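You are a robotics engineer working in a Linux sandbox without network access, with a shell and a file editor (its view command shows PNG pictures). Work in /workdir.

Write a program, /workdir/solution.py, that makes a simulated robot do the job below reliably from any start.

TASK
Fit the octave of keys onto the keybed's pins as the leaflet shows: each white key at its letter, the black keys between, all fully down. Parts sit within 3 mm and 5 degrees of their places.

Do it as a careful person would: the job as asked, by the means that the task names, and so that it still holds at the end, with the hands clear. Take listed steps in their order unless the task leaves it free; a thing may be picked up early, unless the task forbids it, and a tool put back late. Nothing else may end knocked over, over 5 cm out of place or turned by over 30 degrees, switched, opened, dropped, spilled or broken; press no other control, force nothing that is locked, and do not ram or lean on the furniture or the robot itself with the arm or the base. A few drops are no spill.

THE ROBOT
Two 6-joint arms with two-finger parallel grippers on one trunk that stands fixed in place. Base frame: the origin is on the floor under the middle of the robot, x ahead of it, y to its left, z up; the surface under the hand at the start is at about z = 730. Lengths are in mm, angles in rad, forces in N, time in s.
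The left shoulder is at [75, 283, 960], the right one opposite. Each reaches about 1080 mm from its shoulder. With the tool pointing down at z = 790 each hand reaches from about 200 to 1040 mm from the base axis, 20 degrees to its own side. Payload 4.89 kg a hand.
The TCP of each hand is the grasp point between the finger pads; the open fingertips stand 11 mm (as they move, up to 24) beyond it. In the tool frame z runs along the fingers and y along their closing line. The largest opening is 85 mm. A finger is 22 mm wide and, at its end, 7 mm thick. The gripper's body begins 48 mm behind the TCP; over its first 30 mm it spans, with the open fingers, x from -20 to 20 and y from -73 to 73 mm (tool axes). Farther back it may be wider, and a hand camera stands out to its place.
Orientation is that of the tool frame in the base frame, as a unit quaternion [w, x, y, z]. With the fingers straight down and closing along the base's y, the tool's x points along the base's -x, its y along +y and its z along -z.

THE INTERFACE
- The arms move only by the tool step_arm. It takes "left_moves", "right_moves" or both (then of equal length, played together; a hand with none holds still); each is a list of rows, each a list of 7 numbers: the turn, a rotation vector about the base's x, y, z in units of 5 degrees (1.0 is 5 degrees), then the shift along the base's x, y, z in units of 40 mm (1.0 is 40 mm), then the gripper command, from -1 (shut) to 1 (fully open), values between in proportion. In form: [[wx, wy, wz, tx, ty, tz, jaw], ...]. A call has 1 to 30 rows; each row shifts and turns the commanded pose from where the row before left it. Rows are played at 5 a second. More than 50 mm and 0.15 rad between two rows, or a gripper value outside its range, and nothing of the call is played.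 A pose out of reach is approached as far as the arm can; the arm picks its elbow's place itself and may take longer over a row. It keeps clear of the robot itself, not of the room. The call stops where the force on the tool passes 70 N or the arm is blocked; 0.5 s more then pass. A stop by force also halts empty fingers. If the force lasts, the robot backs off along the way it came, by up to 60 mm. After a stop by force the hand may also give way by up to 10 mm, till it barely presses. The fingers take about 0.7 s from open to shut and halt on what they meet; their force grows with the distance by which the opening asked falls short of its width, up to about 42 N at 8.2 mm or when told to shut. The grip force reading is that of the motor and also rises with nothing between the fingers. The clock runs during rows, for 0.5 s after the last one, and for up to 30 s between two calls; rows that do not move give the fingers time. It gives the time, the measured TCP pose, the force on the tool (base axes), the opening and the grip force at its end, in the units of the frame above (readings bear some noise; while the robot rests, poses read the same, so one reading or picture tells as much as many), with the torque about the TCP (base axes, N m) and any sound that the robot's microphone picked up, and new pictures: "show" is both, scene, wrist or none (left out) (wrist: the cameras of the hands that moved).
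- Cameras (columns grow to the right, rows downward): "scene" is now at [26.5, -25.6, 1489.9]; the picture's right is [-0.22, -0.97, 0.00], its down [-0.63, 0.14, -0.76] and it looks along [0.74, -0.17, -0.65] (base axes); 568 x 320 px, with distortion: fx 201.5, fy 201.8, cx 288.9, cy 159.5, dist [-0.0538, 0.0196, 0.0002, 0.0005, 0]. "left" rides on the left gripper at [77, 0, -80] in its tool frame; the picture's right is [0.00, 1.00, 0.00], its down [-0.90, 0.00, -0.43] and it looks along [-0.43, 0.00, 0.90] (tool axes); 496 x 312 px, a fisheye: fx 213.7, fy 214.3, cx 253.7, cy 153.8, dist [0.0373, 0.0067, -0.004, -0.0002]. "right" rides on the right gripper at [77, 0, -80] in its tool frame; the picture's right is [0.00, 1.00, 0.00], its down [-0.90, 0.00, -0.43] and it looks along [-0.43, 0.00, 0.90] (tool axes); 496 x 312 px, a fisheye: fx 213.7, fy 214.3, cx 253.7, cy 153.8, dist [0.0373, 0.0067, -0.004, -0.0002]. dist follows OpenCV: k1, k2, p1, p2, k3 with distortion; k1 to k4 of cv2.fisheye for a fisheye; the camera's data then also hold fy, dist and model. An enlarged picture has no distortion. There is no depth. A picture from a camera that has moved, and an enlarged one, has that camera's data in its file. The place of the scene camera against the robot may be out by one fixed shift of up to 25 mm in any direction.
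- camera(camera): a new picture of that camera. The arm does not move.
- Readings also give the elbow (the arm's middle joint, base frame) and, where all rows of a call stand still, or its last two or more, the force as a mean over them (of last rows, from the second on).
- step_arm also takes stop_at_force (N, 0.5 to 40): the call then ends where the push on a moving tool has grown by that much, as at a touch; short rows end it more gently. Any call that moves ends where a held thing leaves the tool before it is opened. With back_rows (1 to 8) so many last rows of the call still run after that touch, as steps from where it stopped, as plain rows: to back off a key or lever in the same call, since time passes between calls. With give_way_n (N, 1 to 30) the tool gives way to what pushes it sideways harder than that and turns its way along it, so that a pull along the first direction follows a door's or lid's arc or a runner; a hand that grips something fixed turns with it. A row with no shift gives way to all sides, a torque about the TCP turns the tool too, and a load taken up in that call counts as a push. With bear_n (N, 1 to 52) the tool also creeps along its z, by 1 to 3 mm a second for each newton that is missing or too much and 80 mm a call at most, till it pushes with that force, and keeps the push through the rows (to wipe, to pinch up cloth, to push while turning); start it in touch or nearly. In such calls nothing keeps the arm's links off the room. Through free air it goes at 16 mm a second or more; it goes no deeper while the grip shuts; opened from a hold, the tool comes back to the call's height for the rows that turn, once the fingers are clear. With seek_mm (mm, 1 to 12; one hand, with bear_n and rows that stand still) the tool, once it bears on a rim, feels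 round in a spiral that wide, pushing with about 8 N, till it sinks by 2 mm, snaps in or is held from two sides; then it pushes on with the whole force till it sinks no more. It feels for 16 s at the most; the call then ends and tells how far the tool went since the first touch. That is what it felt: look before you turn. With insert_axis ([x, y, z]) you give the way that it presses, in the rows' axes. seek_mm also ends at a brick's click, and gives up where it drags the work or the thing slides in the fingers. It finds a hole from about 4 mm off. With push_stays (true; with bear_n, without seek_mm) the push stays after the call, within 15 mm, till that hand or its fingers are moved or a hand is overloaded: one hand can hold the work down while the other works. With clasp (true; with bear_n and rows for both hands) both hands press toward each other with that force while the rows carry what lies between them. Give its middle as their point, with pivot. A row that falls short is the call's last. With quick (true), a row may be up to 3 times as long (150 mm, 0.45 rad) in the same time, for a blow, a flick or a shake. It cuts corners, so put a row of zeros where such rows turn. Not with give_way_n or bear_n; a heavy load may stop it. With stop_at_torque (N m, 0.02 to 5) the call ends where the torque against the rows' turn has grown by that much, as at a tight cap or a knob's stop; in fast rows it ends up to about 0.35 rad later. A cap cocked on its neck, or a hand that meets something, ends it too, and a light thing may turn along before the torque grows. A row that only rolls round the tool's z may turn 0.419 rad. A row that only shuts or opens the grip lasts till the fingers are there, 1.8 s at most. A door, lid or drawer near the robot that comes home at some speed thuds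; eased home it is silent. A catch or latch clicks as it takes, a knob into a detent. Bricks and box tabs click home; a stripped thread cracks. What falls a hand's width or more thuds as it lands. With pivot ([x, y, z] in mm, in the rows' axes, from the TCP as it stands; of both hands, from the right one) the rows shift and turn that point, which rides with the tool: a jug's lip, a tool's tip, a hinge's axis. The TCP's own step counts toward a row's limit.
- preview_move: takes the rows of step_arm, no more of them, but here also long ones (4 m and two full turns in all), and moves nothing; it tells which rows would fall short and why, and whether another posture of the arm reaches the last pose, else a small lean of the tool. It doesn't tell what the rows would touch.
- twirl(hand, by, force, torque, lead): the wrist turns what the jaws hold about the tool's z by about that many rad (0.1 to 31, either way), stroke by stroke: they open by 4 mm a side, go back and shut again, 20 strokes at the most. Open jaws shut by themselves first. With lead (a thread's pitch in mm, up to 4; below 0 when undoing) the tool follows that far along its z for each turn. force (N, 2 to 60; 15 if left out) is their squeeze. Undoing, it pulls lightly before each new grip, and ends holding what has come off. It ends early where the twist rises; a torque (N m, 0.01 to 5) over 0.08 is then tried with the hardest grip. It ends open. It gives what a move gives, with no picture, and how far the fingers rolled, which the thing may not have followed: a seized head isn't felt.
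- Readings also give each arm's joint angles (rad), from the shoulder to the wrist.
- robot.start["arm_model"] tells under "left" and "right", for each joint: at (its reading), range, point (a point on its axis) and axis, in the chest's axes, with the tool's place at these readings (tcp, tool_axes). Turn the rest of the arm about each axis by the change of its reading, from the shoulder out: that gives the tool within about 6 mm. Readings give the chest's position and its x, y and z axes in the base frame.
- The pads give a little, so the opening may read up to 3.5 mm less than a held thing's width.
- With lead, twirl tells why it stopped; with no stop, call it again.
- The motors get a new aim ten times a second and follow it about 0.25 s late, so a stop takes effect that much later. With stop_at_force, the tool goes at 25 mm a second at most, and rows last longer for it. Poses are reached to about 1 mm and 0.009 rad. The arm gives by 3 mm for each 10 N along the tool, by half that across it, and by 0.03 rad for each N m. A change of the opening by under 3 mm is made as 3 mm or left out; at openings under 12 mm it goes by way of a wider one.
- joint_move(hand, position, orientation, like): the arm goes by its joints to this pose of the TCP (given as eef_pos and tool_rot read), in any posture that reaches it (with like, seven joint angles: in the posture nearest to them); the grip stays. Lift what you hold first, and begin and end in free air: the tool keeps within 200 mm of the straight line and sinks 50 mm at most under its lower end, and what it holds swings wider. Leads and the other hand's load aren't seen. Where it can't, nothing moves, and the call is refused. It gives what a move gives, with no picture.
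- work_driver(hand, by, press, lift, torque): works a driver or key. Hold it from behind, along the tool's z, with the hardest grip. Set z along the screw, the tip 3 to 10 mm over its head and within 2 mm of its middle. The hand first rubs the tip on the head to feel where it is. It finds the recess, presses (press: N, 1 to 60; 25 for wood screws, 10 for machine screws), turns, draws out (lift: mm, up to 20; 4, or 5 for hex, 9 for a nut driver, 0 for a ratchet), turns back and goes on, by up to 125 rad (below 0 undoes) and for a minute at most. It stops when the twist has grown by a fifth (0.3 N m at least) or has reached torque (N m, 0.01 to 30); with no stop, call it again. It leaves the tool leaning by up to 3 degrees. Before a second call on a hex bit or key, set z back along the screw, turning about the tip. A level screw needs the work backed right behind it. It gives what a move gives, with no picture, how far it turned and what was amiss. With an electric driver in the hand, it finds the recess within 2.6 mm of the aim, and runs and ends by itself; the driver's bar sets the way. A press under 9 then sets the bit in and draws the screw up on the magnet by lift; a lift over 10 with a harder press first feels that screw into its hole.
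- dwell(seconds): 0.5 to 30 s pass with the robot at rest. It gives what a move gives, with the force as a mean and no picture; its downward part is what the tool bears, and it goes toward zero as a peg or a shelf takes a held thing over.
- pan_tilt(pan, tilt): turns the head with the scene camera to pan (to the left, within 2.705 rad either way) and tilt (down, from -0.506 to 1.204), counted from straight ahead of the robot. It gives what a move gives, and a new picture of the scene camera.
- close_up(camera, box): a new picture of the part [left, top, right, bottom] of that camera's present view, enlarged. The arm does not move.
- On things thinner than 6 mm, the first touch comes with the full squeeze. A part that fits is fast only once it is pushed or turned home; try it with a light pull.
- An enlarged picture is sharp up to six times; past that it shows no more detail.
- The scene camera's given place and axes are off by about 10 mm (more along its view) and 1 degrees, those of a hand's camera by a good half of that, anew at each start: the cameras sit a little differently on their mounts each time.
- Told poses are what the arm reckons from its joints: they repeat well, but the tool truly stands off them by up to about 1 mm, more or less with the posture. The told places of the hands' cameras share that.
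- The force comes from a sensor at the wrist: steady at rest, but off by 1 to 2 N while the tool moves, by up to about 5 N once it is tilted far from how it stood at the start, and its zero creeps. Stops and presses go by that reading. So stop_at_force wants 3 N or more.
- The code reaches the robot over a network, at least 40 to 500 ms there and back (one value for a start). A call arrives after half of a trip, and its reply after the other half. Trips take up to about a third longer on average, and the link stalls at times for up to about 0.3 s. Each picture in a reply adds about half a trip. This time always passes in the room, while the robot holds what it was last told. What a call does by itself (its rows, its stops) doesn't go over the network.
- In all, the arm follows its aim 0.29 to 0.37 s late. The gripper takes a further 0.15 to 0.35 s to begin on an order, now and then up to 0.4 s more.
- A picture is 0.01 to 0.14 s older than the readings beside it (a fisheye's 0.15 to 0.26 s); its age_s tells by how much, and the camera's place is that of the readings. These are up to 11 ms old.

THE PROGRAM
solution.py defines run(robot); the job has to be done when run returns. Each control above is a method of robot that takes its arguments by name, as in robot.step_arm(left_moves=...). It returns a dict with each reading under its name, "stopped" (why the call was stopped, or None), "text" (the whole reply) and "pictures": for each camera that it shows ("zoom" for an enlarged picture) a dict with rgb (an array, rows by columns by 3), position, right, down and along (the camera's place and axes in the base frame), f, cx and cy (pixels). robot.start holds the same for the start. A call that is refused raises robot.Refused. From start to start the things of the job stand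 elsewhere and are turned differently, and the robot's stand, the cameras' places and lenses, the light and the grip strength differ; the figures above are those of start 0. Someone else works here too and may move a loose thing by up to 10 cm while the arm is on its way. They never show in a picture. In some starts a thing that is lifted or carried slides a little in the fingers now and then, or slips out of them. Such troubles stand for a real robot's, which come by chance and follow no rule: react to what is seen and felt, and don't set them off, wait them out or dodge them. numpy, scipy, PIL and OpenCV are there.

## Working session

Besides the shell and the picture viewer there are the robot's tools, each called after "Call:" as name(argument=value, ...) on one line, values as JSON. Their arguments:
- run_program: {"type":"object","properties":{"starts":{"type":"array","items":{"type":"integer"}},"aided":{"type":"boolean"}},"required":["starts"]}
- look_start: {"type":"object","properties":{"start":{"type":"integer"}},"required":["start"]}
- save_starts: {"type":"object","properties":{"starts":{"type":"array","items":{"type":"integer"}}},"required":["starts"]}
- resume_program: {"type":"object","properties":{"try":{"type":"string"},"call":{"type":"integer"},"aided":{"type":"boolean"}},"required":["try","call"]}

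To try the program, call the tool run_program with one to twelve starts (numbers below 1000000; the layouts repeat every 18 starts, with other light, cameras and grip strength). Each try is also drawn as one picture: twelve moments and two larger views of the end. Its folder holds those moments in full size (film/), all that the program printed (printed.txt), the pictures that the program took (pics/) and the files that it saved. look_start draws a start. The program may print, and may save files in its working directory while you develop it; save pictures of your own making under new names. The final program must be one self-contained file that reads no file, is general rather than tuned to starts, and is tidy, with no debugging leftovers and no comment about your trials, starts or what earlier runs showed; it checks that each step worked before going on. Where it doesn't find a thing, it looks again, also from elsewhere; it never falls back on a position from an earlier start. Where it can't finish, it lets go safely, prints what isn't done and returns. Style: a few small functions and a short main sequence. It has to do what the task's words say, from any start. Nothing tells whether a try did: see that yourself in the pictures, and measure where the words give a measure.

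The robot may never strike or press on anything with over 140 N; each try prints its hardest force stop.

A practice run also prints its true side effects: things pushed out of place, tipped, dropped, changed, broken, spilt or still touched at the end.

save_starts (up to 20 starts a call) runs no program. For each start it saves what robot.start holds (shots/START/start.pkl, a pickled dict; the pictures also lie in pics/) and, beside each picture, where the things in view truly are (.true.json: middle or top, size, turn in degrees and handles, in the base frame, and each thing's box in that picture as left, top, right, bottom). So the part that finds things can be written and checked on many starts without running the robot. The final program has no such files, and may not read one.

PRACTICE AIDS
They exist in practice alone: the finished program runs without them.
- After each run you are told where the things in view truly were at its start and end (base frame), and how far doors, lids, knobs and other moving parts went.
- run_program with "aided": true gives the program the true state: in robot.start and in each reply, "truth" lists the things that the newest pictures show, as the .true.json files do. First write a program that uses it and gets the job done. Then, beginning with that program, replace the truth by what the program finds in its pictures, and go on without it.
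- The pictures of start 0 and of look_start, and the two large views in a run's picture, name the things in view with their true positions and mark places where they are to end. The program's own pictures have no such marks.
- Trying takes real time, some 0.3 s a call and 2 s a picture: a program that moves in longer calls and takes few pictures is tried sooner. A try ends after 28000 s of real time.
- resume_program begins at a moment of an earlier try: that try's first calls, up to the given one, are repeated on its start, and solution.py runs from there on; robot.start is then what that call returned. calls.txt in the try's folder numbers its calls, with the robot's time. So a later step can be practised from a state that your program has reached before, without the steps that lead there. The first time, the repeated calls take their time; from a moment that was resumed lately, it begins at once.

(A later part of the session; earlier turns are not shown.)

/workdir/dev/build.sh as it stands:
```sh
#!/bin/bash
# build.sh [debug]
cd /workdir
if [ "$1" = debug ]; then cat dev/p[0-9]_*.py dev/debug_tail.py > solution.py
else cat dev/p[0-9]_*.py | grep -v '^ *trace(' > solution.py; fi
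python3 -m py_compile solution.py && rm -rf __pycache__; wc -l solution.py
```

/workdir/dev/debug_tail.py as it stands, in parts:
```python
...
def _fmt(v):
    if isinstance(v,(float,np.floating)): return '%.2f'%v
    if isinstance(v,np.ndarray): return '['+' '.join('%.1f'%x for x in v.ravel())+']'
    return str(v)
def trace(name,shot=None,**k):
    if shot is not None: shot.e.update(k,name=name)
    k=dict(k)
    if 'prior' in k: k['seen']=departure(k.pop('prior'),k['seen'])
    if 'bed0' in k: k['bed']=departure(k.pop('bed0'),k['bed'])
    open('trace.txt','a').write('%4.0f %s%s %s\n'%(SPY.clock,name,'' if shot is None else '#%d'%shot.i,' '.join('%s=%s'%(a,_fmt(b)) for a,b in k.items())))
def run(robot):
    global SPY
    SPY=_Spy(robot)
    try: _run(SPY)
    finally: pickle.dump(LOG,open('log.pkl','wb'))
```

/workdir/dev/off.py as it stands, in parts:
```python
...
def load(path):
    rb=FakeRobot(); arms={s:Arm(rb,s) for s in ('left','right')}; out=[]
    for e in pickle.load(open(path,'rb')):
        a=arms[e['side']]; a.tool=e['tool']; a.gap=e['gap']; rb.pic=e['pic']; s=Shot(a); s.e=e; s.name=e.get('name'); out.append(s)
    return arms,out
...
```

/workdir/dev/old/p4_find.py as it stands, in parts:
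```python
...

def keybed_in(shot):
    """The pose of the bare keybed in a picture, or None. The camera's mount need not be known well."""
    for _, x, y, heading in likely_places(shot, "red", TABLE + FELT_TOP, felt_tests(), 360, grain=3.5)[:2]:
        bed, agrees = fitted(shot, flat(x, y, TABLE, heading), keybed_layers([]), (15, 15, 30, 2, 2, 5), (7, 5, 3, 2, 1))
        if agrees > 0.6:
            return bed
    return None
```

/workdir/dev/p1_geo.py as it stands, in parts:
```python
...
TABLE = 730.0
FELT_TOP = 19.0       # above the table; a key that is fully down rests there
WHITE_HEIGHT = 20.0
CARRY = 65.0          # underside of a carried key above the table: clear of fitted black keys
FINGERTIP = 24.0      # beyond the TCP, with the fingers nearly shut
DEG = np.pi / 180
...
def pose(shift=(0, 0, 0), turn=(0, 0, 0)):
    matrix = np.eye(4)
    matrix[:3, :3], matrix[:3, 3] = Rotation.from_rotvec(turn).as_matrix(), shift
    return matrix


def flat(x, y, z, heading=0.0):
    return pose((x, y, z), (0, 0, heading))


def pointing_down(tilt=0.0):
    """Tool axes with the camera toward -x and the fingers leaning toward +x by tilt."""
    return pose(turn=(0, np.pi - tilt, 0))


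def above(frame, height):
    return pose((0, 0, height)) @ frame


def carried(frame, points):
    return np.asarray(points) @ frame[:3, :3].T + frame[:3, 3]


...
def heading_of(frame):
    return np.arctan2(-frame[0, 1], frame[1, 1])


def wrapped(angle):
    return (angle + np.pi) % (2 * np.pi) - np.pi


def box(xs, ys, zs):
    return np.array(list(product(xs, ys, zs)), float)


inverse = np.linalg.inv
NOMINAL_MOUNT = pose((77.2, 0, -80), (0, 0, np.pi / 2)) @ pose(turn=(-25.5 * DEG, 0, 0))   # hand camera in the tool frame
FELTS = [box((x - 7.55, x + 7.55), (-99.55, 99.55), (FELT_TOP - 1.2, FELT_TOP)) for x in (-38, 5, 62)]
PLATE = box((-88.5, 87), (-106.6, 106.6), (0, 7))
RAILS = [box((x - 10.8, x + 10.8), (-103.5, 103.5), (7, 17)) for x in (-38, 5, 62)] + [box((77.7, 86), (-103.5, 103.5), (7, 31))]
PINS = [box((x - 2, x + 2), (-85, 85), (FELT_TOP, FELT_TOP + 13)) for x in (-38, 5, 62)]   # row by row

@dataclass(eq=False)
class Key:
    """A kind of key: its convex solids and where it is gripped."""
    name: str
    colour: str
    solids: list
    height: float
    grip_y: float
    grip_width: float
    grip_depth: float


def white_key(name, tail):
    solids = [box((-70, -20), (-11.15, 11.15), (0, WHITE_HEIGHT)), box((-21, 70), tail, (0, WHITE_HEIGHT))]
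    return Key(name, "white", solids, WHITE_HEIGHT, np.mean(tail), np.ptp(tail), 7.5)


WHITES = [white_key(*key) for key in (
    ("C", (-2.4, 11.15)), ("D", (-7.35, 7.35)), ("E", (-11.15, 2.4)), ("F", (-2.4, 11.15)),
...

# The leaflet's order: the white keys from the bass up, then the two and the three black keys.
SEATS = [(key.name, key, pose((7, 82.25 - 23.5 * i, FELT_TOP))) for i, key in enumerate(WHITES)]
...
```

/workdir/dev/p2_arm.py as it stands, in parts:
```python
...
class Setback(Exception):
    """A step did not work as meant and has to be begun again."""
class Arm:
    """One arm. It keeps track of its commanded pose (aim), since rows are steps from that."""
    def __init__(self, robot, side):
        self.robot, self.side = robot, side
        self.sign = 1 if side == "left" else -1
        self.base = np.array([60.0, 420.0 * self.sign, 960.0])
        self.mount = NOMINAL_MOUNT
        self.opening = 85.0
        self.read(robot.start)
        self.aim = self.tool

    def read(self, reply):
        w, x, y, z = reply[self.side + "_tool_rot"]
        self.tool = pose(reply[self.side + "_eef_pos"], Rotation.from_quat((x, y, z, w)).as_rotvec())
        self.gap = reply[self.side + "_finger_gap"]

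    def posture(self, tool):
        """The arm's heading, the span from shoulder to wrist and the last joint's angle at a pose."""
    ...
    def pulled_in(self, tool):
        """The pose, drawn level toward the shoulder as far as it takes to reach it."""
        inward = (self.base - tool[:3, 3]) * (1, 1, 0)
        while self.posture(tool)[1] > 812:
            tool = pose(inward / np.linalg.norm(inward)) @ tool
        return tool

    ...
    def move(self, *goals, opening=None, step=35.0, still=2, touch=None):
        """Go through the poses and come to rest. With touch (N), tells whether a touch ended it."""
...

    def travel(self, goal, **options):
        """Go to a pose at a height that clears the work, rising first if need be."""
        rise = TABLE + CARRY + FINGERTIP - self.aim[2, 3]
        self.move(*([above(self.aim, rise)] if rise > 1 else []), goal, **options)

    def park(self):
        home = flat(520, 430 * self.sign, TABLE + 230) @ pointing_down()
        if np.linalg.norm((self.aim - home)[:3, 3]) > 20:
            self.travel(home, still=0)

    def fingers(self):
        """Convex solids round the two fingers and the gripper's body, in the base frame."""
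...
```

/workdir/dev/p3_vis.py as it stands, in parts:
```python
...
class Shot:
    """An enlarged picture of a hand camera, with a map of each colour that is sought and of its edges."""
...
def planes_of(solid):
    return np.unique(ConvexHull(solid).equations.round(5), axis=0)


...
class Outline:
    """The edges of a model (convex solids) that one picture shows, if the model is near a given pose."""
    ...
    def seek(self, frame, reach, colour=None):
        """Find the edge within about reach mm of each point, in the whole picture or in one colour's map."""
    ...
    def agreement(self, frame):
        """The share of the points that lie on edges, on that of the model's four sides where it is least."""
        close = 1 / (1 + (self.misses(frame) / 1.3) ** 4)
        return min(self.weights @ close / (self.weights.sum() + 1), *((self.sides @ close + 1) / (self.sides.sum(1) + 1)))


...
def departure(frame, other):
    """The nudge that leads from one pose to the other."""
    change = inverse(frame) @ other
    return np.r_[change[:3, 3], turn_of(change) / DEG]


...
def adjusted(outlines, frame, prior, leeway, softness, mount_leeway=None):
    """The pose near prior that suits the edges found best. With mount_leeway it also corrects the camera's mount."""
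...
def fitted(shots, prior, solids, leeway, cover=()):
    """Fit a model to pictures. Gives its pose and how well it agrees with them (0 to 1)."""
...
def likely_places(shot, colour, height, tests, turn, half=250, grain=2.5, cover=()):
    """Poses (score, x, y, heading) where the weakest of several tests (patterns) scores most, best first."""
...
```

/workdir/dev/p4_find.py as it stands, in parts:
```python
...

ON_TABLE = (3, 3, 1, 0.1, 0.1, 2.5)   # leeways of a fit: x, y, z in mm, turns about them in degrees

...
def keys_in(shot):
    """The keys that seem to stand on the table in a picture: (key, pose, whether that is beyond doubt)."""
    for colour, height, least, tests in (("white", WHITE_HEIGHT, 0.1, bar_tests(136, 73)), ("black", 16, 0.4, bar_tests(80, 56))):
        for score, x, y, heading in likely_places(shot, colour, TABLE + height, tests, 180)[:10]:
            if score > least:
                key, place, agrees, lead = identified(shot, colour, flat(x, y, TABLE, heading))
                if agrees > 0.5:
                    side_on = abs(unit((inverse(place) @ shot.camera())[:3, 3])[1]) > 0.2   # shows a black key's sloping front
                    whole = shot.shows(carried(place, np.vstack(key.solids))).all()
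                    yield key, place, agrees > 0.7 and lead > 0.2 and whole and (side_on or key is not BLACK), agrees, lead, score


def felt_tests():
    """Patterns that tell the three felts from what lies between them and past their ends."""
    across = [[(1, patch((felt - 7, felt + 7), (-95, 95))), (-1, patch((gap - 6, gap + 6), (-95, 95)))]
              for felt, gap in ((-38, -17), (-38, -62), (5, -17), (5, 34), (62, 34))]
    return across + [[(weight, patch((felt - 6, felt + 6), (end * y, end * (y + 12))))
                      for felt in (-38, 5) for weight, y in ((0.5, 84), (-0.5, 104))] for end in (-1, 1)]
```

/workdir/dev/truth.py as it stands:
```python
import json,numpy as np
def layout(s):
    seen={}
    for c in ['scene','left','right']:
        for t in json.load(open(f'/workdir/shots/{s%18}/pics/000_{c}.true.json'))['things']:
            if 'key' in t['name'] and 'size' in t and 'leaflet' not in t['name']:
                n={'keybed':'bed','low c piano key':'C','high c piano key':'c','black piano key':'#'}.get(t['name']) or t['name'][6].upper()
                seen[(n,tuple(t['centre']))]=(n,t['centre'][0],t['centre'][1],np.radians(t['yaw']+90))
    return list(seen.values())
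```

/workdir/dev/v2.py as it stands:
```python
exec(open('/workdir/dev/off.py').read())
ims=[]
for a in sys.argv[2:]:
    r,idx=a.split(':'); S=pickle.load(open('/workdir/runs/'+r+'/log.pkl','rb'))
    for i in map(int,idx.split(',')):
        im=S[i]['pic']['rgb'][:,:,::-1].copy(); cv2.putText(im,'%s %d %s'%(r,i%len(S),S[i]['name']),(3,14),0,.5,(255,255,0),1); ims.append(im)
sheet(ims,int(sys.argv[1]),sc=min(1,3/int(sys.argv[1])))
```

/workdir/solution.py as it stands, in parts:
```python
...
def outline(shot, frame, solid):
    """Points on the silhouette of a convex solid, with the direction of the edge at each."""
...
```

View /workdir/pics/a.png

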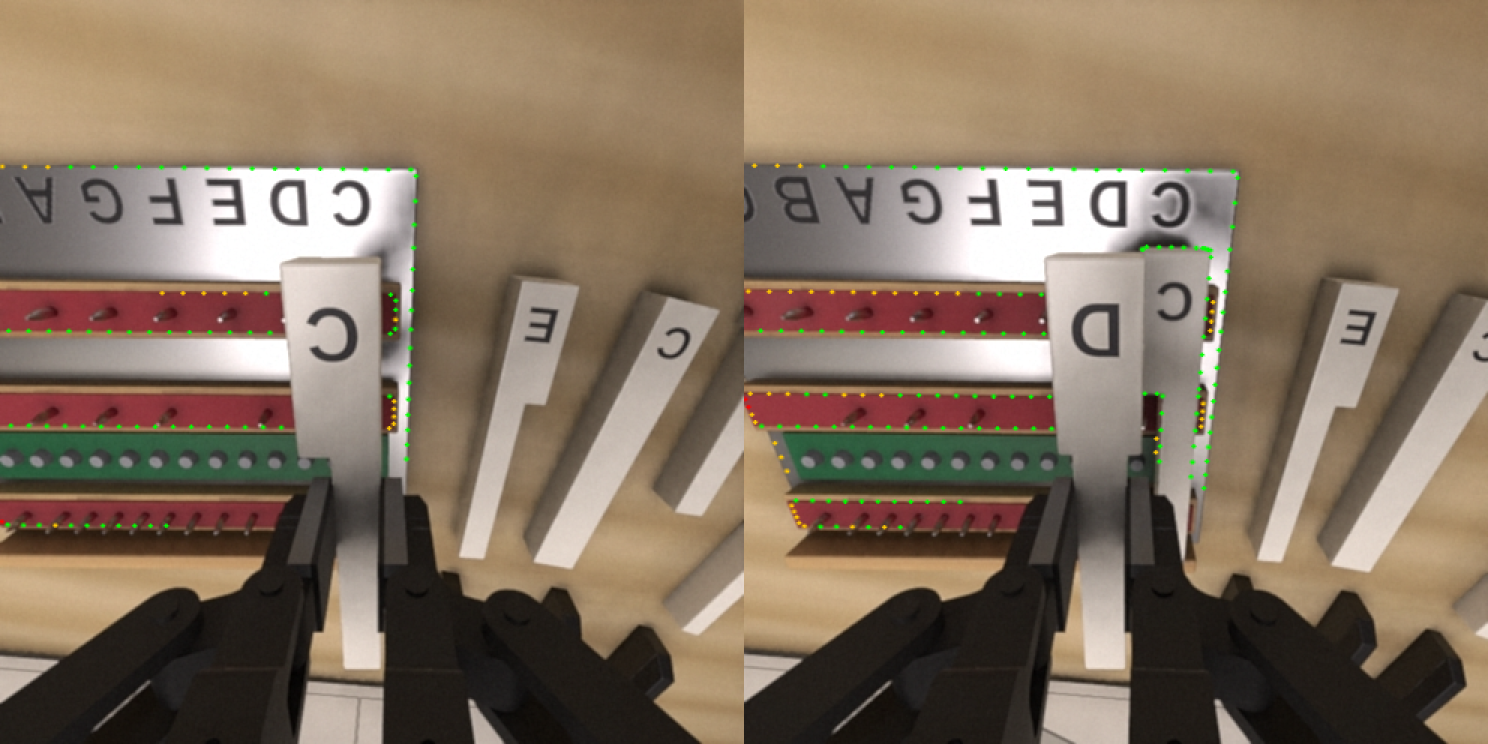

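```bash
cd /workdir; export OMP_NUM_THREADS=1; python3 - <<'E'
p='dev/p1_geo.py'; s=open(p).read()
a=s.index('@dataclass(eq=False)'); b=s.index('# The leaflet\'s order')
s=s[:a]+'''@dataclass(eq=False)
class Key:
    """A kind of key: its convex solids, and how far the fingertips go under its top to grip it."""
    name: str
    colour: str
    solids: list
    grip_depth: float

    def at(self, place):
        return [carried(place, solid) for solid in self.solids]


WHITES = [Key(name, "white", [box((-70, -20), (-11.15, 11.15), (0, 20)), box((-21, 70), tail, (0, 20))], 7.5)
          for name, tail in (("C", (-2.4, 11.15)), ("D", (-7.35, 7.35)), ("E", (-11.15, 2.4)), ("F", (-2.4, 11.15)),
                             ("G", (-4.9, 7.35)), ("A", (-7.35, 4.9)), ("B", (-11.15, 2.4)), ("C (high)", (-11.15, 11.15)))]
BLACK = Key("black", "black", [np.vstack([box((-43.5, 43.5), (-5.6, 5.6), (0, 20)), box((-36.5, 43.5), (-4.6, 4.6), (31.5,))])], 10.0)

'''+s[b:]
s=s.replace('''def carried(frame''','''def rolled(quarters):
    return pose(turn=(quarters * np.pi / 2, 0, 0))


def upper_face(place):
    """Which long face of a key is up, in quarter turns from its top."""
    return max(range(4), key=lambda face: (place @ rolled(face))[2, 2])


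def apart(a, b):
    return np.linalg.norm((a - b)[:2, 3])


def carried(frame''',1)
open(p,'w').write(s)

p='dev/p2_arm.py'; s=open(p).read()
s=s.replace('''        self.opening = 85.0
        self.read''','''        self.opening, self.grip = 85.0, None
        self.read''')
s=s.replace('''    def travel(self, goal, **options):
        """Go to a pose at a height that clears the work, rising first if need be."""
        rise = TABLE + CARRY + FINGERTIP - self.aim[2, 3]
        self.move(*([above(self.aim, rise)] if rise > 1 else []), goal, **options)
''','''    def travel(self, goal, **options):
        """Go to a pose at a height that clears the work, rising first if need be."""
        rise = TABLE + CARRY + FINGERTIP - self.aim[2, 3]
        self.move(*([above(self.aim, rise)] if rise > 1 else []), goal, **options)

    def let_go(self):
        """Open the fingers a little and draw them back."""
        self.grip = None
        self.move(opening=min(max(self.gap + 8, self.opening), 85), still=6)
        self.move(self.aim @ pose((0, 0, -25)), still=0)
''')
open(p,'w').write(s)

p='dev/p4_find.py'; s=open(p).read()
s=s.replace('ON_TABLE = (3, 3, 1, 0.1, 0.1, 2.5)   # leeways of a fit: x, y, z in mm, turns about them in degrees','''# Leeways of a fit: along x, y and z in mm, and about them in degrees.
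ON_TABLE = (3, 3, 0.7, 0.1, 0.1, 2.5)
IN_HAND = (3, 0.5, 1, 0.2, 0.7, 0.4)
SLID_IN_HAND = (10, 0.5, 3, 0.2, 6, 0.4)
STAYING = (2, 2, 0.5, 0.1, 0.1, 0.7)''')
s=s.replace('''(key, pose, whether that is beyond doubt)."""''','''(key, pose, certainty from 0 to 1)."""''')
s=s.replace('''                    yield key, place, agrees > 0.7 and lead > 0.2 and whole and (side_on or key is not BLACK), agrees, lead, score''','''                    sure = whole and lead > 0.2 and (side_on and agrees > 0.8 if key is BLACK else agrees > 0.7)
                    yield key, place, 1.0 if sure else 0.9 * agrees''')
s+='''

def keybed_in(shot):
    """The rough pose of the bare keybed in a picture, or None."""
    for score, x, y, heading in likely_places(shot, "red", TABLE + FELT_TOP, felt_tests(), 360, grain=3.5)[:1]:
        if score > 0.12:
            return flat(x, y, TABLE, heading)
    return None


def fitted_keybed(shots, prior, seats, leeway, cover=()):
    """Fit the keybed, with these seats filled, to pictures."""
    solids = [PLATE, *FELTS] + [solid for _, key, seat in seats for solid in key.at(seat)]
    return fitted(shots, prior, solids, leeway, [*cover, *carried(prior, RAILS)])


def lying_key_in(shots, key, x, y, known):
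    return None
'''
open(p,'w').write(s)
E
cat > dev/p5_bench.py <<'E'


# ---------------------------------------------------------------- the bench

class Bench:
    """Both arms and what is known of the keybed, the loose keys and the filled seats."""

    def __init__(self, robot):
        self.arms = [Arm(robot, side) for side in ("left", "right")]
        self.working = self.arms[0]
        self.bed, self.loose, self.filled = None, [], []

    def other(self, arm):
        return self.arms[arm is self.arms[0]]

    def take(self, arm):
        """Work with this arm, once the other one is out of its way."""
        self.other(arm).park()
        self.working = arm
        return arm

    def look(self, x, y, distance=290, heading=0.0, tilt=10, arm=None):
        arm = self.take(arm or self.arms[int(y < 0)])
        target = np.array([x, y, TABLE + FELT_TOP])
        tool = flat(*target, heading) @ pointing_down(tilt * DEG)
        tool = pose(target - carried(tool @ arm.mount, (0, -0.15 * distance, distance))) @ tool
        arm.travel(arm.pulled_in(tool), opening=None if arm.grip else 85)
        return Shot(arm)

    def forget(self, place):
        self.loose = [(key, at) for key, at in self.loose if apart(at, place) > 10]

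    def note(self, key, place):
        self.forget(place)
        self.loose = [(other, at) for other, at in self.loose if other is not key or key is BLACK] + [(key, place)]

    def missing(self):
        """The kinds of key of which too few are known to fill the empty seats."""
        needed, known = [seat[1] for seat in SEATS[len(self.filled):]], [key for key, _ in self.loose]
        return [key for key in (*WHITES, BLACK) if known.count(key) < needed.count(key)]

    def on_keybed(self, place):
        return bool((abs(carried(inverse(self.bed), place[:3, 3])) < PLATE.max(0))[:2].all())

    def solids(self, without=None):
        """All that is known to stand on the table, but for the loose key at one place."""
        keys = [(key, self.bed @ seat) for _, key, seat in self.filled] + self.loose
        return ([*carried(self.bed, [PLATE, *RAILS, *FELTS, *PINS])]
                + [solid for key, place in keys if place is not without for solid in key.at(place)])


def find_keybed(bench):
    for x, y in product((800, 600), (100, -200, 400)):
        bench.bed = keybed_in(bench.look(x, y, distance=380))
        if bench.bed is not None:
            return
    raise Setback("the keybed is not to be seen")


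def calibrate(bench, arm):
    """Measure the camera's mount and the keybed's pose from four views of the felts."""
    x, y = bench.bed[:2, 3]
    heading = np.arctan2(y - arm.base[1], x - arm.base[0]) / 2
    outlines = []
    for distance, turn, tilt in ((220, -75, 0), (280, 0, 0), (220, 75, 0), (200, 0, 20)):
        shot = bench.look(x, y, distance, heading + turn * DEG, tilt, arm)
        bed = keybed_in(shot)
        if bed is None:
            raise Setback("lost sight of the keybed")
        for leeway in ((5, 5, 12, 1, 1, 2), (3, 3, 6, 1, 1, 1)):
            bed, _ = fitted_keybed([shot], bed, [], leeway)
        outlines.append(Outline(shot, bed, FELTS, carried(bed, RAILS)))
        outlines[-1].seek(bed, 1.5, "red")
    bed = prior = flat(*bed[:2, 3], TABLE, heading_of(bed))
    for softness in (30, 3, 1):
        bed = adjusted(outlines, bed, prior, (30, 30, 0.3, 0.1, 0.1, 10), softness, (10, 10, 15, 1, 1, 1))
    trace("calibrate", agrees=np.array([outline.agreement(bed) for outline in outlines]) * 10, mount=departure(NOMINAL_MOUNT, arm.mount))
    if min(outline.agreement(bed) for outline in outlines) < 0.35:
        raise Setback("the views of the keybed disagree")
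    bench.bed = bed


def note_standing(bench, shot):
    """Note the keys that surely stand on the table in a picture. Gives the doubtful ones."""
    seen = [(key, place, certainty) for key, place, certainty in keys_in(shot) if not bench.on_keybed(place)]
    for key, place, certainty in seen:
        if certainty == 1:
            bench.note(key, place)
    return [sighting for sighting in seen if sighting[2] < 1]


def seek_standing(bench, spots):
    """Look at the spots till no key is missing. What may be a key gets a closer look, from the side."""
    doubts = [doubt for x, y in spots if bench.missing() for doubt in note_standing(bench, bench.look(x, y))]
    for turn in (35 * DEG, -35 * DEG):
        settled = []
        for key, place, _ in sorted(doubts, key=lambda doubt: -doubt[2]):
            new = all(apart(place, at) > 20 for at in settled + [at for _, at in bench.loose])
            if new and len(settled) < 6 and key.colour in [lacking.colour for lacking in bench.missing()]:
                settled.append(place)
                note_standing(bench, bench.look(*place[:2, 3], 220, wrapped(2 * (heading_of(place) + turn)) / 2, 20))


def seek_lying(bench, x, y):
    """Look for the missing keys round a point from three sides, however they lie."""
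    shots = [bench.look(x, y, 250, heading * DEG) for heading in (-65, 0, 65)]
    trace("lying", shots[-1], x=x, y=y, missing=[key.name for key in bench.missing()], known=bench.solids())
    for key in bench.missing():
        place = lying_key_in(shots, key, x, y, bench.solids())
        if place is not None:
            bench.note(key, place)


def survey(bench):
    """Look for the missing keys to both sides of the keybed, and then all over the table."""
    middle = bench.bed[1, 3]
    seek_standing(bench, [(x, middle + side * y) for side in (-1, 1) for y, x in ((190, 730), (190, 890), (330, 890), (330, 730))])
    seek_standing(bench, [(x, middle + y) for y in (480, 240, 0, -240, -480) for x in (580, 740, 900)])
    trace("survey", n=len(bench.loose))
E
cat > dev/p6_job.py <<'E'


# ---------------------------------------------------------------- handling keys

BACK_OF_BENCH = 1030.0   # the leaflet stands beyond this x
FREE_ROW = 530.0         # keys are put down and handed over at this x, in front of the keybed


class Grip:
    """A way for an arm to hold a key: from which face and where along it. tool is a pose in the key's frame."""

    def __init__(self, arm, key, face, x, flip=0.0, tilt=0.0, room=5.0):
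        section = next(solid for solid in key.at(rolled(-face)) if solid[:, 0].min() < x - 10 and x + 10 < solid[:, 0].max())
        (_, left, _), (_, right, top) = section.min(0), section.max(0)
        self.arm, self.key, self.face, self.x = arm, key, face, x
        self.width, self.opening = right - left, right - left + 2 * room
        tips = pose((x, (left + right) / 2, top - key.grip_depth + 11 * abs(np.sin(tilt))))
        self.tool = self.meant = rolled(face) @ tips @ flat(0, 0, 0, flip) @ pointing_down(tilt) @ pose((0, 0, -FINGERTIP))

    def at(self, place, back=0.0):
        """The tool's pose with the key at that place, drawn back from the gripped face."""
        return pose(back * (place @ rolled(self.face))[:3, 2]) @ place @ self.tool

    def reaches(self, place):
        tools = [above(self.at(place), height) for height in (0, CARRY)]
        return all(self.arm.reaches(tool) and (tool @ self.arm.mount)[0, 3] < BACK_OF_BENCH for tool in tools)

    def suits(self, seat):
        return self.face == 0 and self.x == 0 and self.reaches(seat)

    def clearance(self, place, obstacles):
        """How far the open fingertips stay from the table and from solids, given by their planes."""
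        sides = self.opening / 2 + np.array([0, 7])
        points = carried(self.at(place), box(np.linspace(-11, 11, 7), [*sides, *-sides], FINGERTIP - np.array([0, 7, 14, 21])))
        return min([points[:, 2].min() - TABLE + 2] + [clearance(points, planes) for planes in obstacles])


def clearance(points, planes):
    return (points @ planes[:, :3].T + planes[:, 3]).max(1).min()


def grip_places(key):
    return (-32, -16, 0, 16, 32) if key is BLACK else (-58, -45, -32, 0, 16, 32, 45, 58)


def best_grip(bench, key, place, seat):
    """The handiest grip that clears the key's neighbours; if there is one, a grip that takes it to its seat."""
    obstacles = [planes_of(solid) for solid in bench.solids(without=place)]
    obstacles = [planes for planes in obstacles if clearance(place[None, :3, 3], planes) < 110]
    options = []
    for arm, x, flip, tilt, room in product(bench.arms, grip_places(key), (0, np.pi), range(-25, 26, 5), (5, 3)):
        grip = Grip(arm, key, upper_face(place), x, flip, tilt * DEG, room)
        if grip.reaches(place):
            tools = [grip.at(place), grip.at(seat)] if grip.suits(seat) else [grip.at(place)]
            effort = abs(tilt) + abs(x) / 4 - 3 * room + 3 * (flip > 0) + 80 * (len(tools) == 1)
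            effort += max(arm.posture(tool)[1] / 20 + max((tool @ arm.mount)[0, 3] - 900, 0) / 5 for tool in tools)
            options.append((effort + 30 * max(2 - grip.clearance(place, obstacles), 0), grip))
    if not options:
        raise Setback("the key is out of reach")
    return min(options, key=lambda option: option[0])[1]


def grasp(grip, place):
    """Move in on the key from its gripped face, shut the fingers and check what they hold."""
    arm = grip.arm
    arm.move(grip.at(place, grip.key.grip_depth + 15), still=0)
    if arm.move(grip.at(place), touch=8):
        raise Setback("the fingers met something")
    arm.move(opening=0, still=7)
    trace("grasp", gap=arm.gap, width=grip.width, off=departure(grip.at(place), arm.tool))
    if abs(arm.gap - grip.width) > 2.5:
        raise Setback("the grip missed the key")
    arm.grip, grip.tool = grip, inverse(place) @ arm.tool


def pick(bench, key, seat):
    """Look from close by at the key of this kind that is nearest the seat, grip it and lift it."""
    place = min((at for known, at in bench.loose if known is key), key=lambda at: apart(at, seat), default=None)
    if place is None:
        raise Setback("the key is not to be seen")
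    grip = best_grip(bench, key, place, seat)
    trace("plan", key=key.name, arm=grip.arm.side, face=grip.face, x=grip.x, opening=grip.opening, suits=grip.suits(seat))
    bench.take(grip.arm).travel(grip.at(place, CARRY), opening=grip.opening)
    bench.forget(place)
    shot = Shot(grip.arm)
    rested, agrees = fitted([shot], place @ rolled(grip.face), key.at(rolled(-grip.face)), ON_TABLE)
    trace("hover", shot, key=key.name, prior=place, seen=rested @ rolled(-grip.face), agrees=agrees)
    if agrees < 0.55:
        raise Setback("the key is not where it was")
    grasp(grip, rested @ rolled(-grip.face))
    grip.arm.move(above(grip.arm.aim, CARRY), still=0)
    return grip


def hand_over(bench, grip):
    """Give the key to the other hand, which grips it a quarter turn nearer to its top."""
    giver, face = grip.arm, int(grip.face == 2)
    x = min((x for x in grip_places(grip.key) if abs(x - grip.x) >= 32), key=abs)
    for heading, flip in product((0, 180, 20, 200, -20, 160), (0, np.pi)):
        meeting = flat(FREE_ROW, 0, TABLE + CARRY + 20, heading * DEG) @ rolled(0.5 if grip.face == 3 else -(grip.face + face) / 2)
        new = Grip(bench.other(giver), grip.key, face, x, flip, room=7)
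        leaning_apart = giver.sign * grip.at(meeting)[1, 2] < 0
        if leaning_apart and grip.reaches(meeting) and new.reaches(meeting):
            trace("hand over", heading=heading, flip=flip, x=x)
            giver.travel(grip.at(meeting))
            new.arm.travel(new.at(meeting, CARRY), opening=new.opening)
            trace("meeting", Shot(new.arm), key=grip.key.name, prior=meeting, seen=meeting)
            grasp(new, meeting)
            giver.let_go()
            bench.take(new.arm)
            return new
    raise Setback("the hands can't meet")


def put_down(bench, grip):
    """Lay the held key on a bare spot in front of the keybed."""
    obstacles = [planes_of(solid) for solid in bench.solids()]
    level = pose((0, 0, -np.vstack(grip.key.at(rolled(-grip.face)))[:, 2].min())) @ rolled(-grip.face)
    for y, heading in product((0, -60, 60, -120, 120, -180, 180), (0, np.pi)):
        spot = flat(FREE_ROW, bench.bed[1, 3] + y, TABLE, heading)
        needed = carried(spot, box(range(-75, 76, 10), range(-30, 31, 10), (3,)))
        if grip.reaches(spot @ level) and all(clearance(needed, planes) > 0 for planes in obstacles):
            grip.arm.travel(grip.at(spot @ level, CARRY), still=0)
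            grip.arm.move(grip.at(spot @ level, 20), still=0)
            grip.arm.move(grip.at(spot @ level, -3), touch=4)
            grip.arm.let_go()
            bench.note(grip.key, spot @ level)
            return
    raise Setback("there is no room to put the key down")


def fetch(bench, key, seat):
    """Get hold of the key in a grip that takes it to its seat, by way of the other hand or the table if need be."""
    for _ in range(3):
        grip = pick(bench, key, seat)
        while grip.face:
            grip = hand_over(bench, grip)
        if grip.suits(seat):
            return grip
        put_down(bench, grip)
    raise Setback("no grip takes the key to its seat")


def line_up(bench, grip, seat):
    """Over the seat, measure how the key sits in the fingers and where the keybed is."""
    arm, key = grip.arm, grip.key
    arm.travel(grip.at(bench.bed @ seat, CARRY - FELT_TOP))
    shot = Shot(arm)
    held, agrees = fitted([shot], arm.tool @ inverse(grip.tool), key.solids, IN_HAND)
    if agrees < 0.7:
        held, agrees = fitted([shot], arm.tool @ inverse(grip.tool), key.solids, SLID_IN_HAND)
    bed, sure = fitted_keybed([shot], bench.bed, bench.filled, STAYING, key.at(held))
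    trace("seat", shot, key=key.name, prior=arm.tool @ inverse(grip.tool), seen=held, agrees=agrees, bed0=bench.bed, bed=bed, sure=sure, filled=len(bench.filled))
    if agrees < 0.55 or sure < 0.35:
        raise Setback("the key or the keybed is not as expected")
    grip.tool = inverse(held) @ arm.tool
    return bed @ seat


def insert(bench, grip, seat):
    """Lower the held key onto its pins, as far as the fingers fit between its neighbours, and let go."""
    white = grip.key.colour == "white"
    for _ in range(3):
        seated = line_up(bench, grip, seat)
        aim = seated @ pose((-0.5, -0.3 if white else 0, 0))   # spares the back rail and the neighbour
        grip.arm.move(grip.at(aim, WHITE_HEIGHT + 4))
        touched = grip.arm.move(grip.at(aim, grip.key.grip_depth + 1 if white else 2), touch=7)
        trace("down", touched=touched, off=departure(aim, grip.arm.tool @ inverse(grip.tool)))
        if not touched:
            grip.arm.let_go()
            return seated
        grip.arm.move(above(grip.arm.aim, 20), still=0)
    raise Setback("the key would not go onto its pins")


def press(grip, seated):
    """Press the key down with the shut fingers, and feel that its top is where it should be."""
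    arm, on_top = grip.arm, above(seated @ grip.meant, grip.key.grip_depth)
    arm.move(above(on_top, 18), opening=0, still=6)
    arm.move(above(on_top, -5), touch=10)
    proud = (arm.tool - on_top)[2, 3]
    trace("press", proud=proud)
    arm.move(above(arm.aim, 25), still=0)
    if not -3 < proud < 1.5:
        raise Setback("the key is not fully down")


# ---------------------------------------------------------------- the job

def prepare(bench):
    find_keybed(bench)
    for arm in bench.arms:
        calibrate(bench, arm)
    survey(bench)


def fill(bench, seat):
    _, key, where = seat
    grip = fetch(bench, key, bench.bed @ where)
    press(grip, insert(bench, grip, where))
    bench.filled.append(seat)


def free_hands(bench):
    """Draw back the hands that hold no key, and lay down a key that is still held."""
    for arm in bench.arms:
        if not arm.grip or abs(arm.gap - arm.grip.width) > 4:
            if arm.grip or arm is bench.working or arm.aim[2, 3] < TABLE + 200:
                arm.let_go()
    for arm in bench.arms:
        if arm.grip:
            put_down(bench, bench.take(arm).grip)


def recover(bench):
    """After a setback: free the hands and find again what is missing, first where the hand was."""
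    x, y, _ = carried(bench.working.tool, (0, 0, FINGERTIP))
    free_hands(bench)
    if bench.bed is not None and bench.missing():
        seek_lying(bench, x, y)
        seek_standing(bench, [(x, y)])
        if bench.missing():
            raise SystemExit


def done(bench, name, step, *arguments):
    """Try a step a few times, recovering in between. Tells whether it worked."""
    for attempt in range(6):
        try:
            if attempt:
                recover(bench)
            step(bench, *arguments)
            return True
        except Setback as why:
            print(f"{name}: {why}")
            trace("setback", why=str(why), gap=bench.working.gap, at=bench.working.tool[:3, 3])
    return False


def run(robot):
    bench = Bench(robot)
    if done(bench, "finding the parts", prepare):
        for seat in SEATS:
            if not done(bench, seat[0], fill, seat):
                break
    trace("end", bench.look(*bench.bed[:2, 3], distance=220), bed=bench.bed)
    for arm in bench.arms:
        arm.park()
E
python3 - <<'E'
p='/workdir/dev/debug_tail.py'; s=open(p).read()
s=s.replace("    k=dict(k)\n","    k=dict(k); k.pop('known',0)\n")
s=s.replace("    finally:","    except SystemExit: print('gave up')\n    finally:")
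s=s.replace("'%.1f'%x","'%.1f'%x")
open(p,'w').write(s)
E
dev/build.sh debug
```

```text
935 solution.py
```

Call:
run_program(starts=[6])

```text
start 6: the program ran to its end; ended at 535 s after 277 calls; force stops 0; side effects: none; picture: runs/011_start6/film.png
truly, at the start (base frame, mm): keybed middle [787.0, 30.0, 746.0], turned -2.0 degrees; low c piano key middle [763.0, -138.0, 740.0], turned -92.0 degrees; white d piano key middle [729.0, 331.0, 740.0], turned -80.0 degrees; white e piano key middle [743.0, 181.0, 740.0], turned -101.0 degrees; white f piano key middle [869.0, -275.0, 740.0], turned -87.0 degrees; white g piano key middle [832.0, 393.0, 740.0], turned -97.0 degrees; white a piano key middle [748.0, -192.0, 740.0], turned -99.0 degrees; white b piano key middle [765.0, -94.0, 740.0], turned 90.0 degrees; high c piano key middle [754.0, 278.0, 740.0], turned -89.0 degrees; black piano key middle [949.0, 335.0, 746.0], turned -66.0 degrees; black piano key middle [890.0, 166.0, 746.0], turned -70.0 degrees; black piano key middle [896.0, 265.0, 746.0], turned -72.0 degrees; black piano key middle [904.0, -109.0, 746.0], turned -85.0 degrees; black piano key middle [923.0, -192.0, 746.0], turned -83.0 degrees; green jack plug middle [654.0, -390.0, 737.0], turned -90.0 degrees; green patchbay lead middle [532.0, -410.0, 733.0]
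truly, at the end (base frame, mm): keybed middle [787.0, 30.0, 746.0], turned -2.0 degrees; low c piano key middle [705.0, 40.0, 759.0], turned -2.0 degrees; white d piano key middle [728.0, 39.0, 759.0], turned -2.0 degrees; white e piano key middle [753.0, 38.0, 759.0], turned -2.0 degrees; white f piano key middle [776.0, 38.0, 759.0], turned -2.0 degrees; white g piano key middle [799.0, 36.0, 759.0], turned -2.0 degrees; white a piano key middle [823.0, 36.0, 759.0], turned -2.0 degrees; white b piano key middle [846.0, 35.0, 759.0], turned -2.0 degrees; high c piano key middle [870.0, 34.0, 759.0], turned -2.0 degrees; black piano key middle [838.0, 61.0, 765.0], turned -2.0 degrees; black piano key middle [716.0, 65.0, 765.0], turned -2.0 degrees; black piano key middle [786.0, 63.0, 765.0], turned -2.0 degrees; black piano key middle [744.0, 64.0, 765.0], turned -2.0 degrees; black piano key middle [812.0, 62.0, 765.0], turned -2.0 degrees; green patchbay lead middle [532.0, -410.0, 733.0]; red patchbay lead middle [524.0, -490.0, 733.0]
G: the fingers met something
```

```bash
cd /workdir; cut -c1-170 runs/011_start6/trace.txt | grep -v -e plan -e ' down' | head -70
```

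```text
  25 calibrate agrees=[9.9 9.7 9.8 9.8] mount=[1.4 4.2 5.9 -0.3 -0.0 0.2]
  49 calibrate agrees=[9.9 9.8 9.9 9.8] mount=[4.6 0.6 -5.9 -0.1 0.4 -0.8]
 108 survey n=13
 112 hover#23 key=C seen=[1.3 -0.5 -0.2 -0.0 0.0 0.0] agrees=0.98
 118 grasp gap=13.50 width=13.55 off=[-0.2 -0.3 -0.2 0.1 -0.2 -0.3]
 123 seat#24 key=C seen=[0.4 -0.4 0.3 0.0 -0.0 0.6] agrees=0.98 bed=[0.8 -0.1 0.2 0.0 0.0 0.1] sure=0.48 filled=0
 134 press proud=-0.48
 142 hover#25 key=D seen=[0.4 -0.5 -0.1 0.0 0.0 -0.0] agrees=0.98
 148 grasp gap=14.70 width=14.70 off=[-0.0 0.5 -0.7 -0.1 -0.2 0.0]
 152 seat#26 key=D seen=[-0.4 0.7 0.5 -0.0 -0.3 0.1] agrees=0.97 bed=[1.0 0.2 0.4 -0.0 -0.0 -0.3] sure=0.89 filled=1
 163 press proud=-0.40
 168 hover#27 key=E seen=[0.1 0.3 -0.3 0.0 0.0 -0.0] agrees=0.98
 174 grasp gap=13.50 width=13.55 off=[0.0 -0.1 -0.3 0.4 0.1 -0.1]
 179 seat#28 key=E seen=[-0.2 0.1 0.5 -0.0 -0.1 0.0] agrees=0.96 bed=[0.9 0.1 0.7 -0.1 -0.0 -0.1] sure=0.89 filled=2
 190 press proud=-0.80
 199 hover#29 key=F seen=[-0.4 0.4 -0.1 -0.0 -0.0 0.1] agrees=0.98
 205 grasp gap=13.50 width=13.55 off=[-0.4 0.0 -0.6 0.1 -0.1 0.1]
 210 seat#30 key=F seen=[0.3 0.0 0.2 -0.0 -0.0 0.1] agrees=0.93 bed=[0.3 -0.1 0.7 -0.0 -0.0 -0.0] sure=0.93 filled=3
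 221 press proud=-0.85
 229 hover#31 key=G seen=[0.4 0.2 -0.4 -0.0 0.0 0.1] agrees=0.98
 232 setback why=the fingers met something gap=21.90 at=[832.7 394.3 773.9]
 245 lying#34 x=832.71 y=394.40 missing=['G']
 252 hover#36 key=G seen=[0.2 0.5 -0.2 -0.0 0.0 0.1] agrees=0.98
 258 grasp gap=12.30 width=12.25 off=[0.3 0.3 -0.3 0.0 -0.0 0.1]
 263 seat#37 key=G seen=[-0.0 0.5 0.3 -0.0 0.0 0.0] agrees=0.93 bed=[0.7 0.1 0.5 0.1 -0.0 -0.2] sure=0.94 filled=4
 274 press proud=-0.57
 283 hover#38 key=A seen=[1.1 -0.3 0.2 -0.0 -0.0 0.1] agrees=0.98
 289 grasp gap=12.30 width=12.25 off=[0.4 0.0 0.2 -0.1 0.0 0.1]
 294 seat#39 key=A seen=[-0.1 0.0 0.3 0.0 0.0 0.1] agrees=0.97 bed=[0.1 0.1 0.4 0.0 -0.0 0.0] sure=0.89 filled=5
 305 press proud=-0.58
 317 hover#40 key=B seen=[-0.5 0.8 0.1 -0.0 -0.0 -0.1] agrees=0.98
 323 grasp gap=13.50 width=13.55 off=[0.7 0.5 0.1 -0.0 -0.1 0.1]
 333 seat#41 key=B seen=[-0.6 0.7 0.6 -0.0 -0.2 -0.1] agrees=0.96 bed=[0.6 0.1 0.4 0.0 -0.0 -0.1] sure=0.90 filled=6
 345 press proud=-0.27
 350 hover#42 key=C (high) seen=[0.1 0.8 0.0 -0.0 0.0 -0.1] agrees=0.98
 356 grasp gap=22.50 width=22.30 off=[-0.0 -0.5 -0.2 0.4 -0.1 -0.1]
 360 seat#43 key=C (high) seen=[-0.4 -0.2 0.4 0.0 -0.0 0.1] agrees=0.97 bed=[0.2 0.2 0.3 -0.0 0.0 -0.1] sure=0.93 filled=7
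 371 press proud=-0.45
 376 hover#44 key=black seen=[0.3 -0.5 -0.2 0.0 0.0 0.2] agrees=0.98
 382 grasp gap=10.80 width=11.20 off=[0.2 -0.3 0.5 0.2 0.1 0.1]
 386 seat#45 key=black seen=[0.1 -0.0 0.1 -0.0 0.2 -0.1] agrees=0.98 bed=[0.9 -0.2 0.3 0.0 0.0 -0.2] sure=0.95 filled=8
 398 press proud=-0.49
 406 hover#46 key=black seen=[-0.3 0.1 0.2 -0.0 -0.0 -0.1] agrees=0.95
 412 grasp gap=10.80 width=11.20 off=[0.3 -0.4 0.5 -0.0 0.1 0.0]
 417 seat#47 key=black seen=[0.2 -0.3 0.4 0.0 0.4 0.3] agrees=0.98 bed=[0.4 -0.6 0.5 0.0 0.0 -0.0] sure=0.93 filled=9
 428 press proud=-0.70
 437 hover#48 key=black seen=[0.3 0.5 0.1 0.0 -0.0 0.3] agrees=0.98
 443 grasp gap=10.80 width=11.20 off=[0.1 0.2 -0.9 -0.0 0.0 -0.0]
 447 seat#49 key=black seen=[0.0 0.5 -0.1 -0.0 0.1 -0.1] agrees=0.98 bed=[1.0 -0.1 0.2 0.0 -0.0 0.0] sure=0.90 filled=10
 453 seat#50 key=black seen=[-0.1 0.0 0.0 -0.0 0.1 0.0] agrees=0.98 bed=[0.9 0.0 0.2 0.0 0.0 -0.3] sure=0.89 filled=10
 464 press proud=-0.20
 473 hover#51 key=black seen=[-0.1 0.4 0.2 -0.0 -0.0 -0.0] agrees=0.95
 479 grasp gap=10.80 width=11.20 off=[-0.4 0.6 0.3 0.1 -0.3 -0.2]
 484 seat#52 key=black seen=[0.2 0.4 0.3 -0.1 0.0 0.3] agrees=0.96 bed=[-0.0 -0.3 0.4 0.1 0.0 -0.0] sure=0.92 filled=11
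 495 press proud=-0.29
 504 hover#53 key=black seen=[0.4 0.2 -0.1 -0.0 -0.0 0.2] agrees=0.98
 510 grasp gap=10.80 width=11.20 off=[-0.1 -0.2 0.5 0.2 -0.1 -0.0]
 514 seat#54 key=black seen=[0.1 0.1 0.2 -0.0 0.0 -0.1] agrees=0.98 bed=[0.7 0.3 -0.2 -0.0 0.0 -0.3] sure=0.87 filled=12
 526 press proud=0.26
 531 end#55 bed=[0.0 -1.0 0.0 787.1 1.0 0.0 -0.0 29.7 0.0 0.0 1.0 730.0 0.0 0.0 0.0 1.0]
```

```bash
cd /workdir; export OMP_NUM_THREADS=1; python3 - <<'E'
exec(open('/workdir/dev/off.py').read())
S=pickle.load(open('runs/011_start6/log.pkl','rb'))
for i in (31,36): print(S[i]['seen'][:3,3],heading_of(S[i]['seen'])/DEG, S[i]['tool'][:3,2])
E
grep -n "" runs/011_start6/calls.txt | sed -n '136,146p' | cut -c1-200; python3 dev/v2.py 3 011_start6:31,33,36,24,49,55
```

```text
[832.71 393.3  729.48] -6.709995284844547 [ 0.   -0.01 -1.  ]
[766.28 416.5  729.53] -8.86663120495561 [-0.  0. -1.]
136:136 265.0 s step_arm
137:137 266.8 s step_arm
138:138 269.1 s step_arm
139:139 270.0 s step_arm
140:140 272.1 s step_arm
141:141 274.4 s step_arm
142:142 275.3 s step_arm
143:143 279.7 s step_arm
144:144 283.0 s step_arm
145:145 283.1 s close_up
146:146 284.4 s step_arm
```

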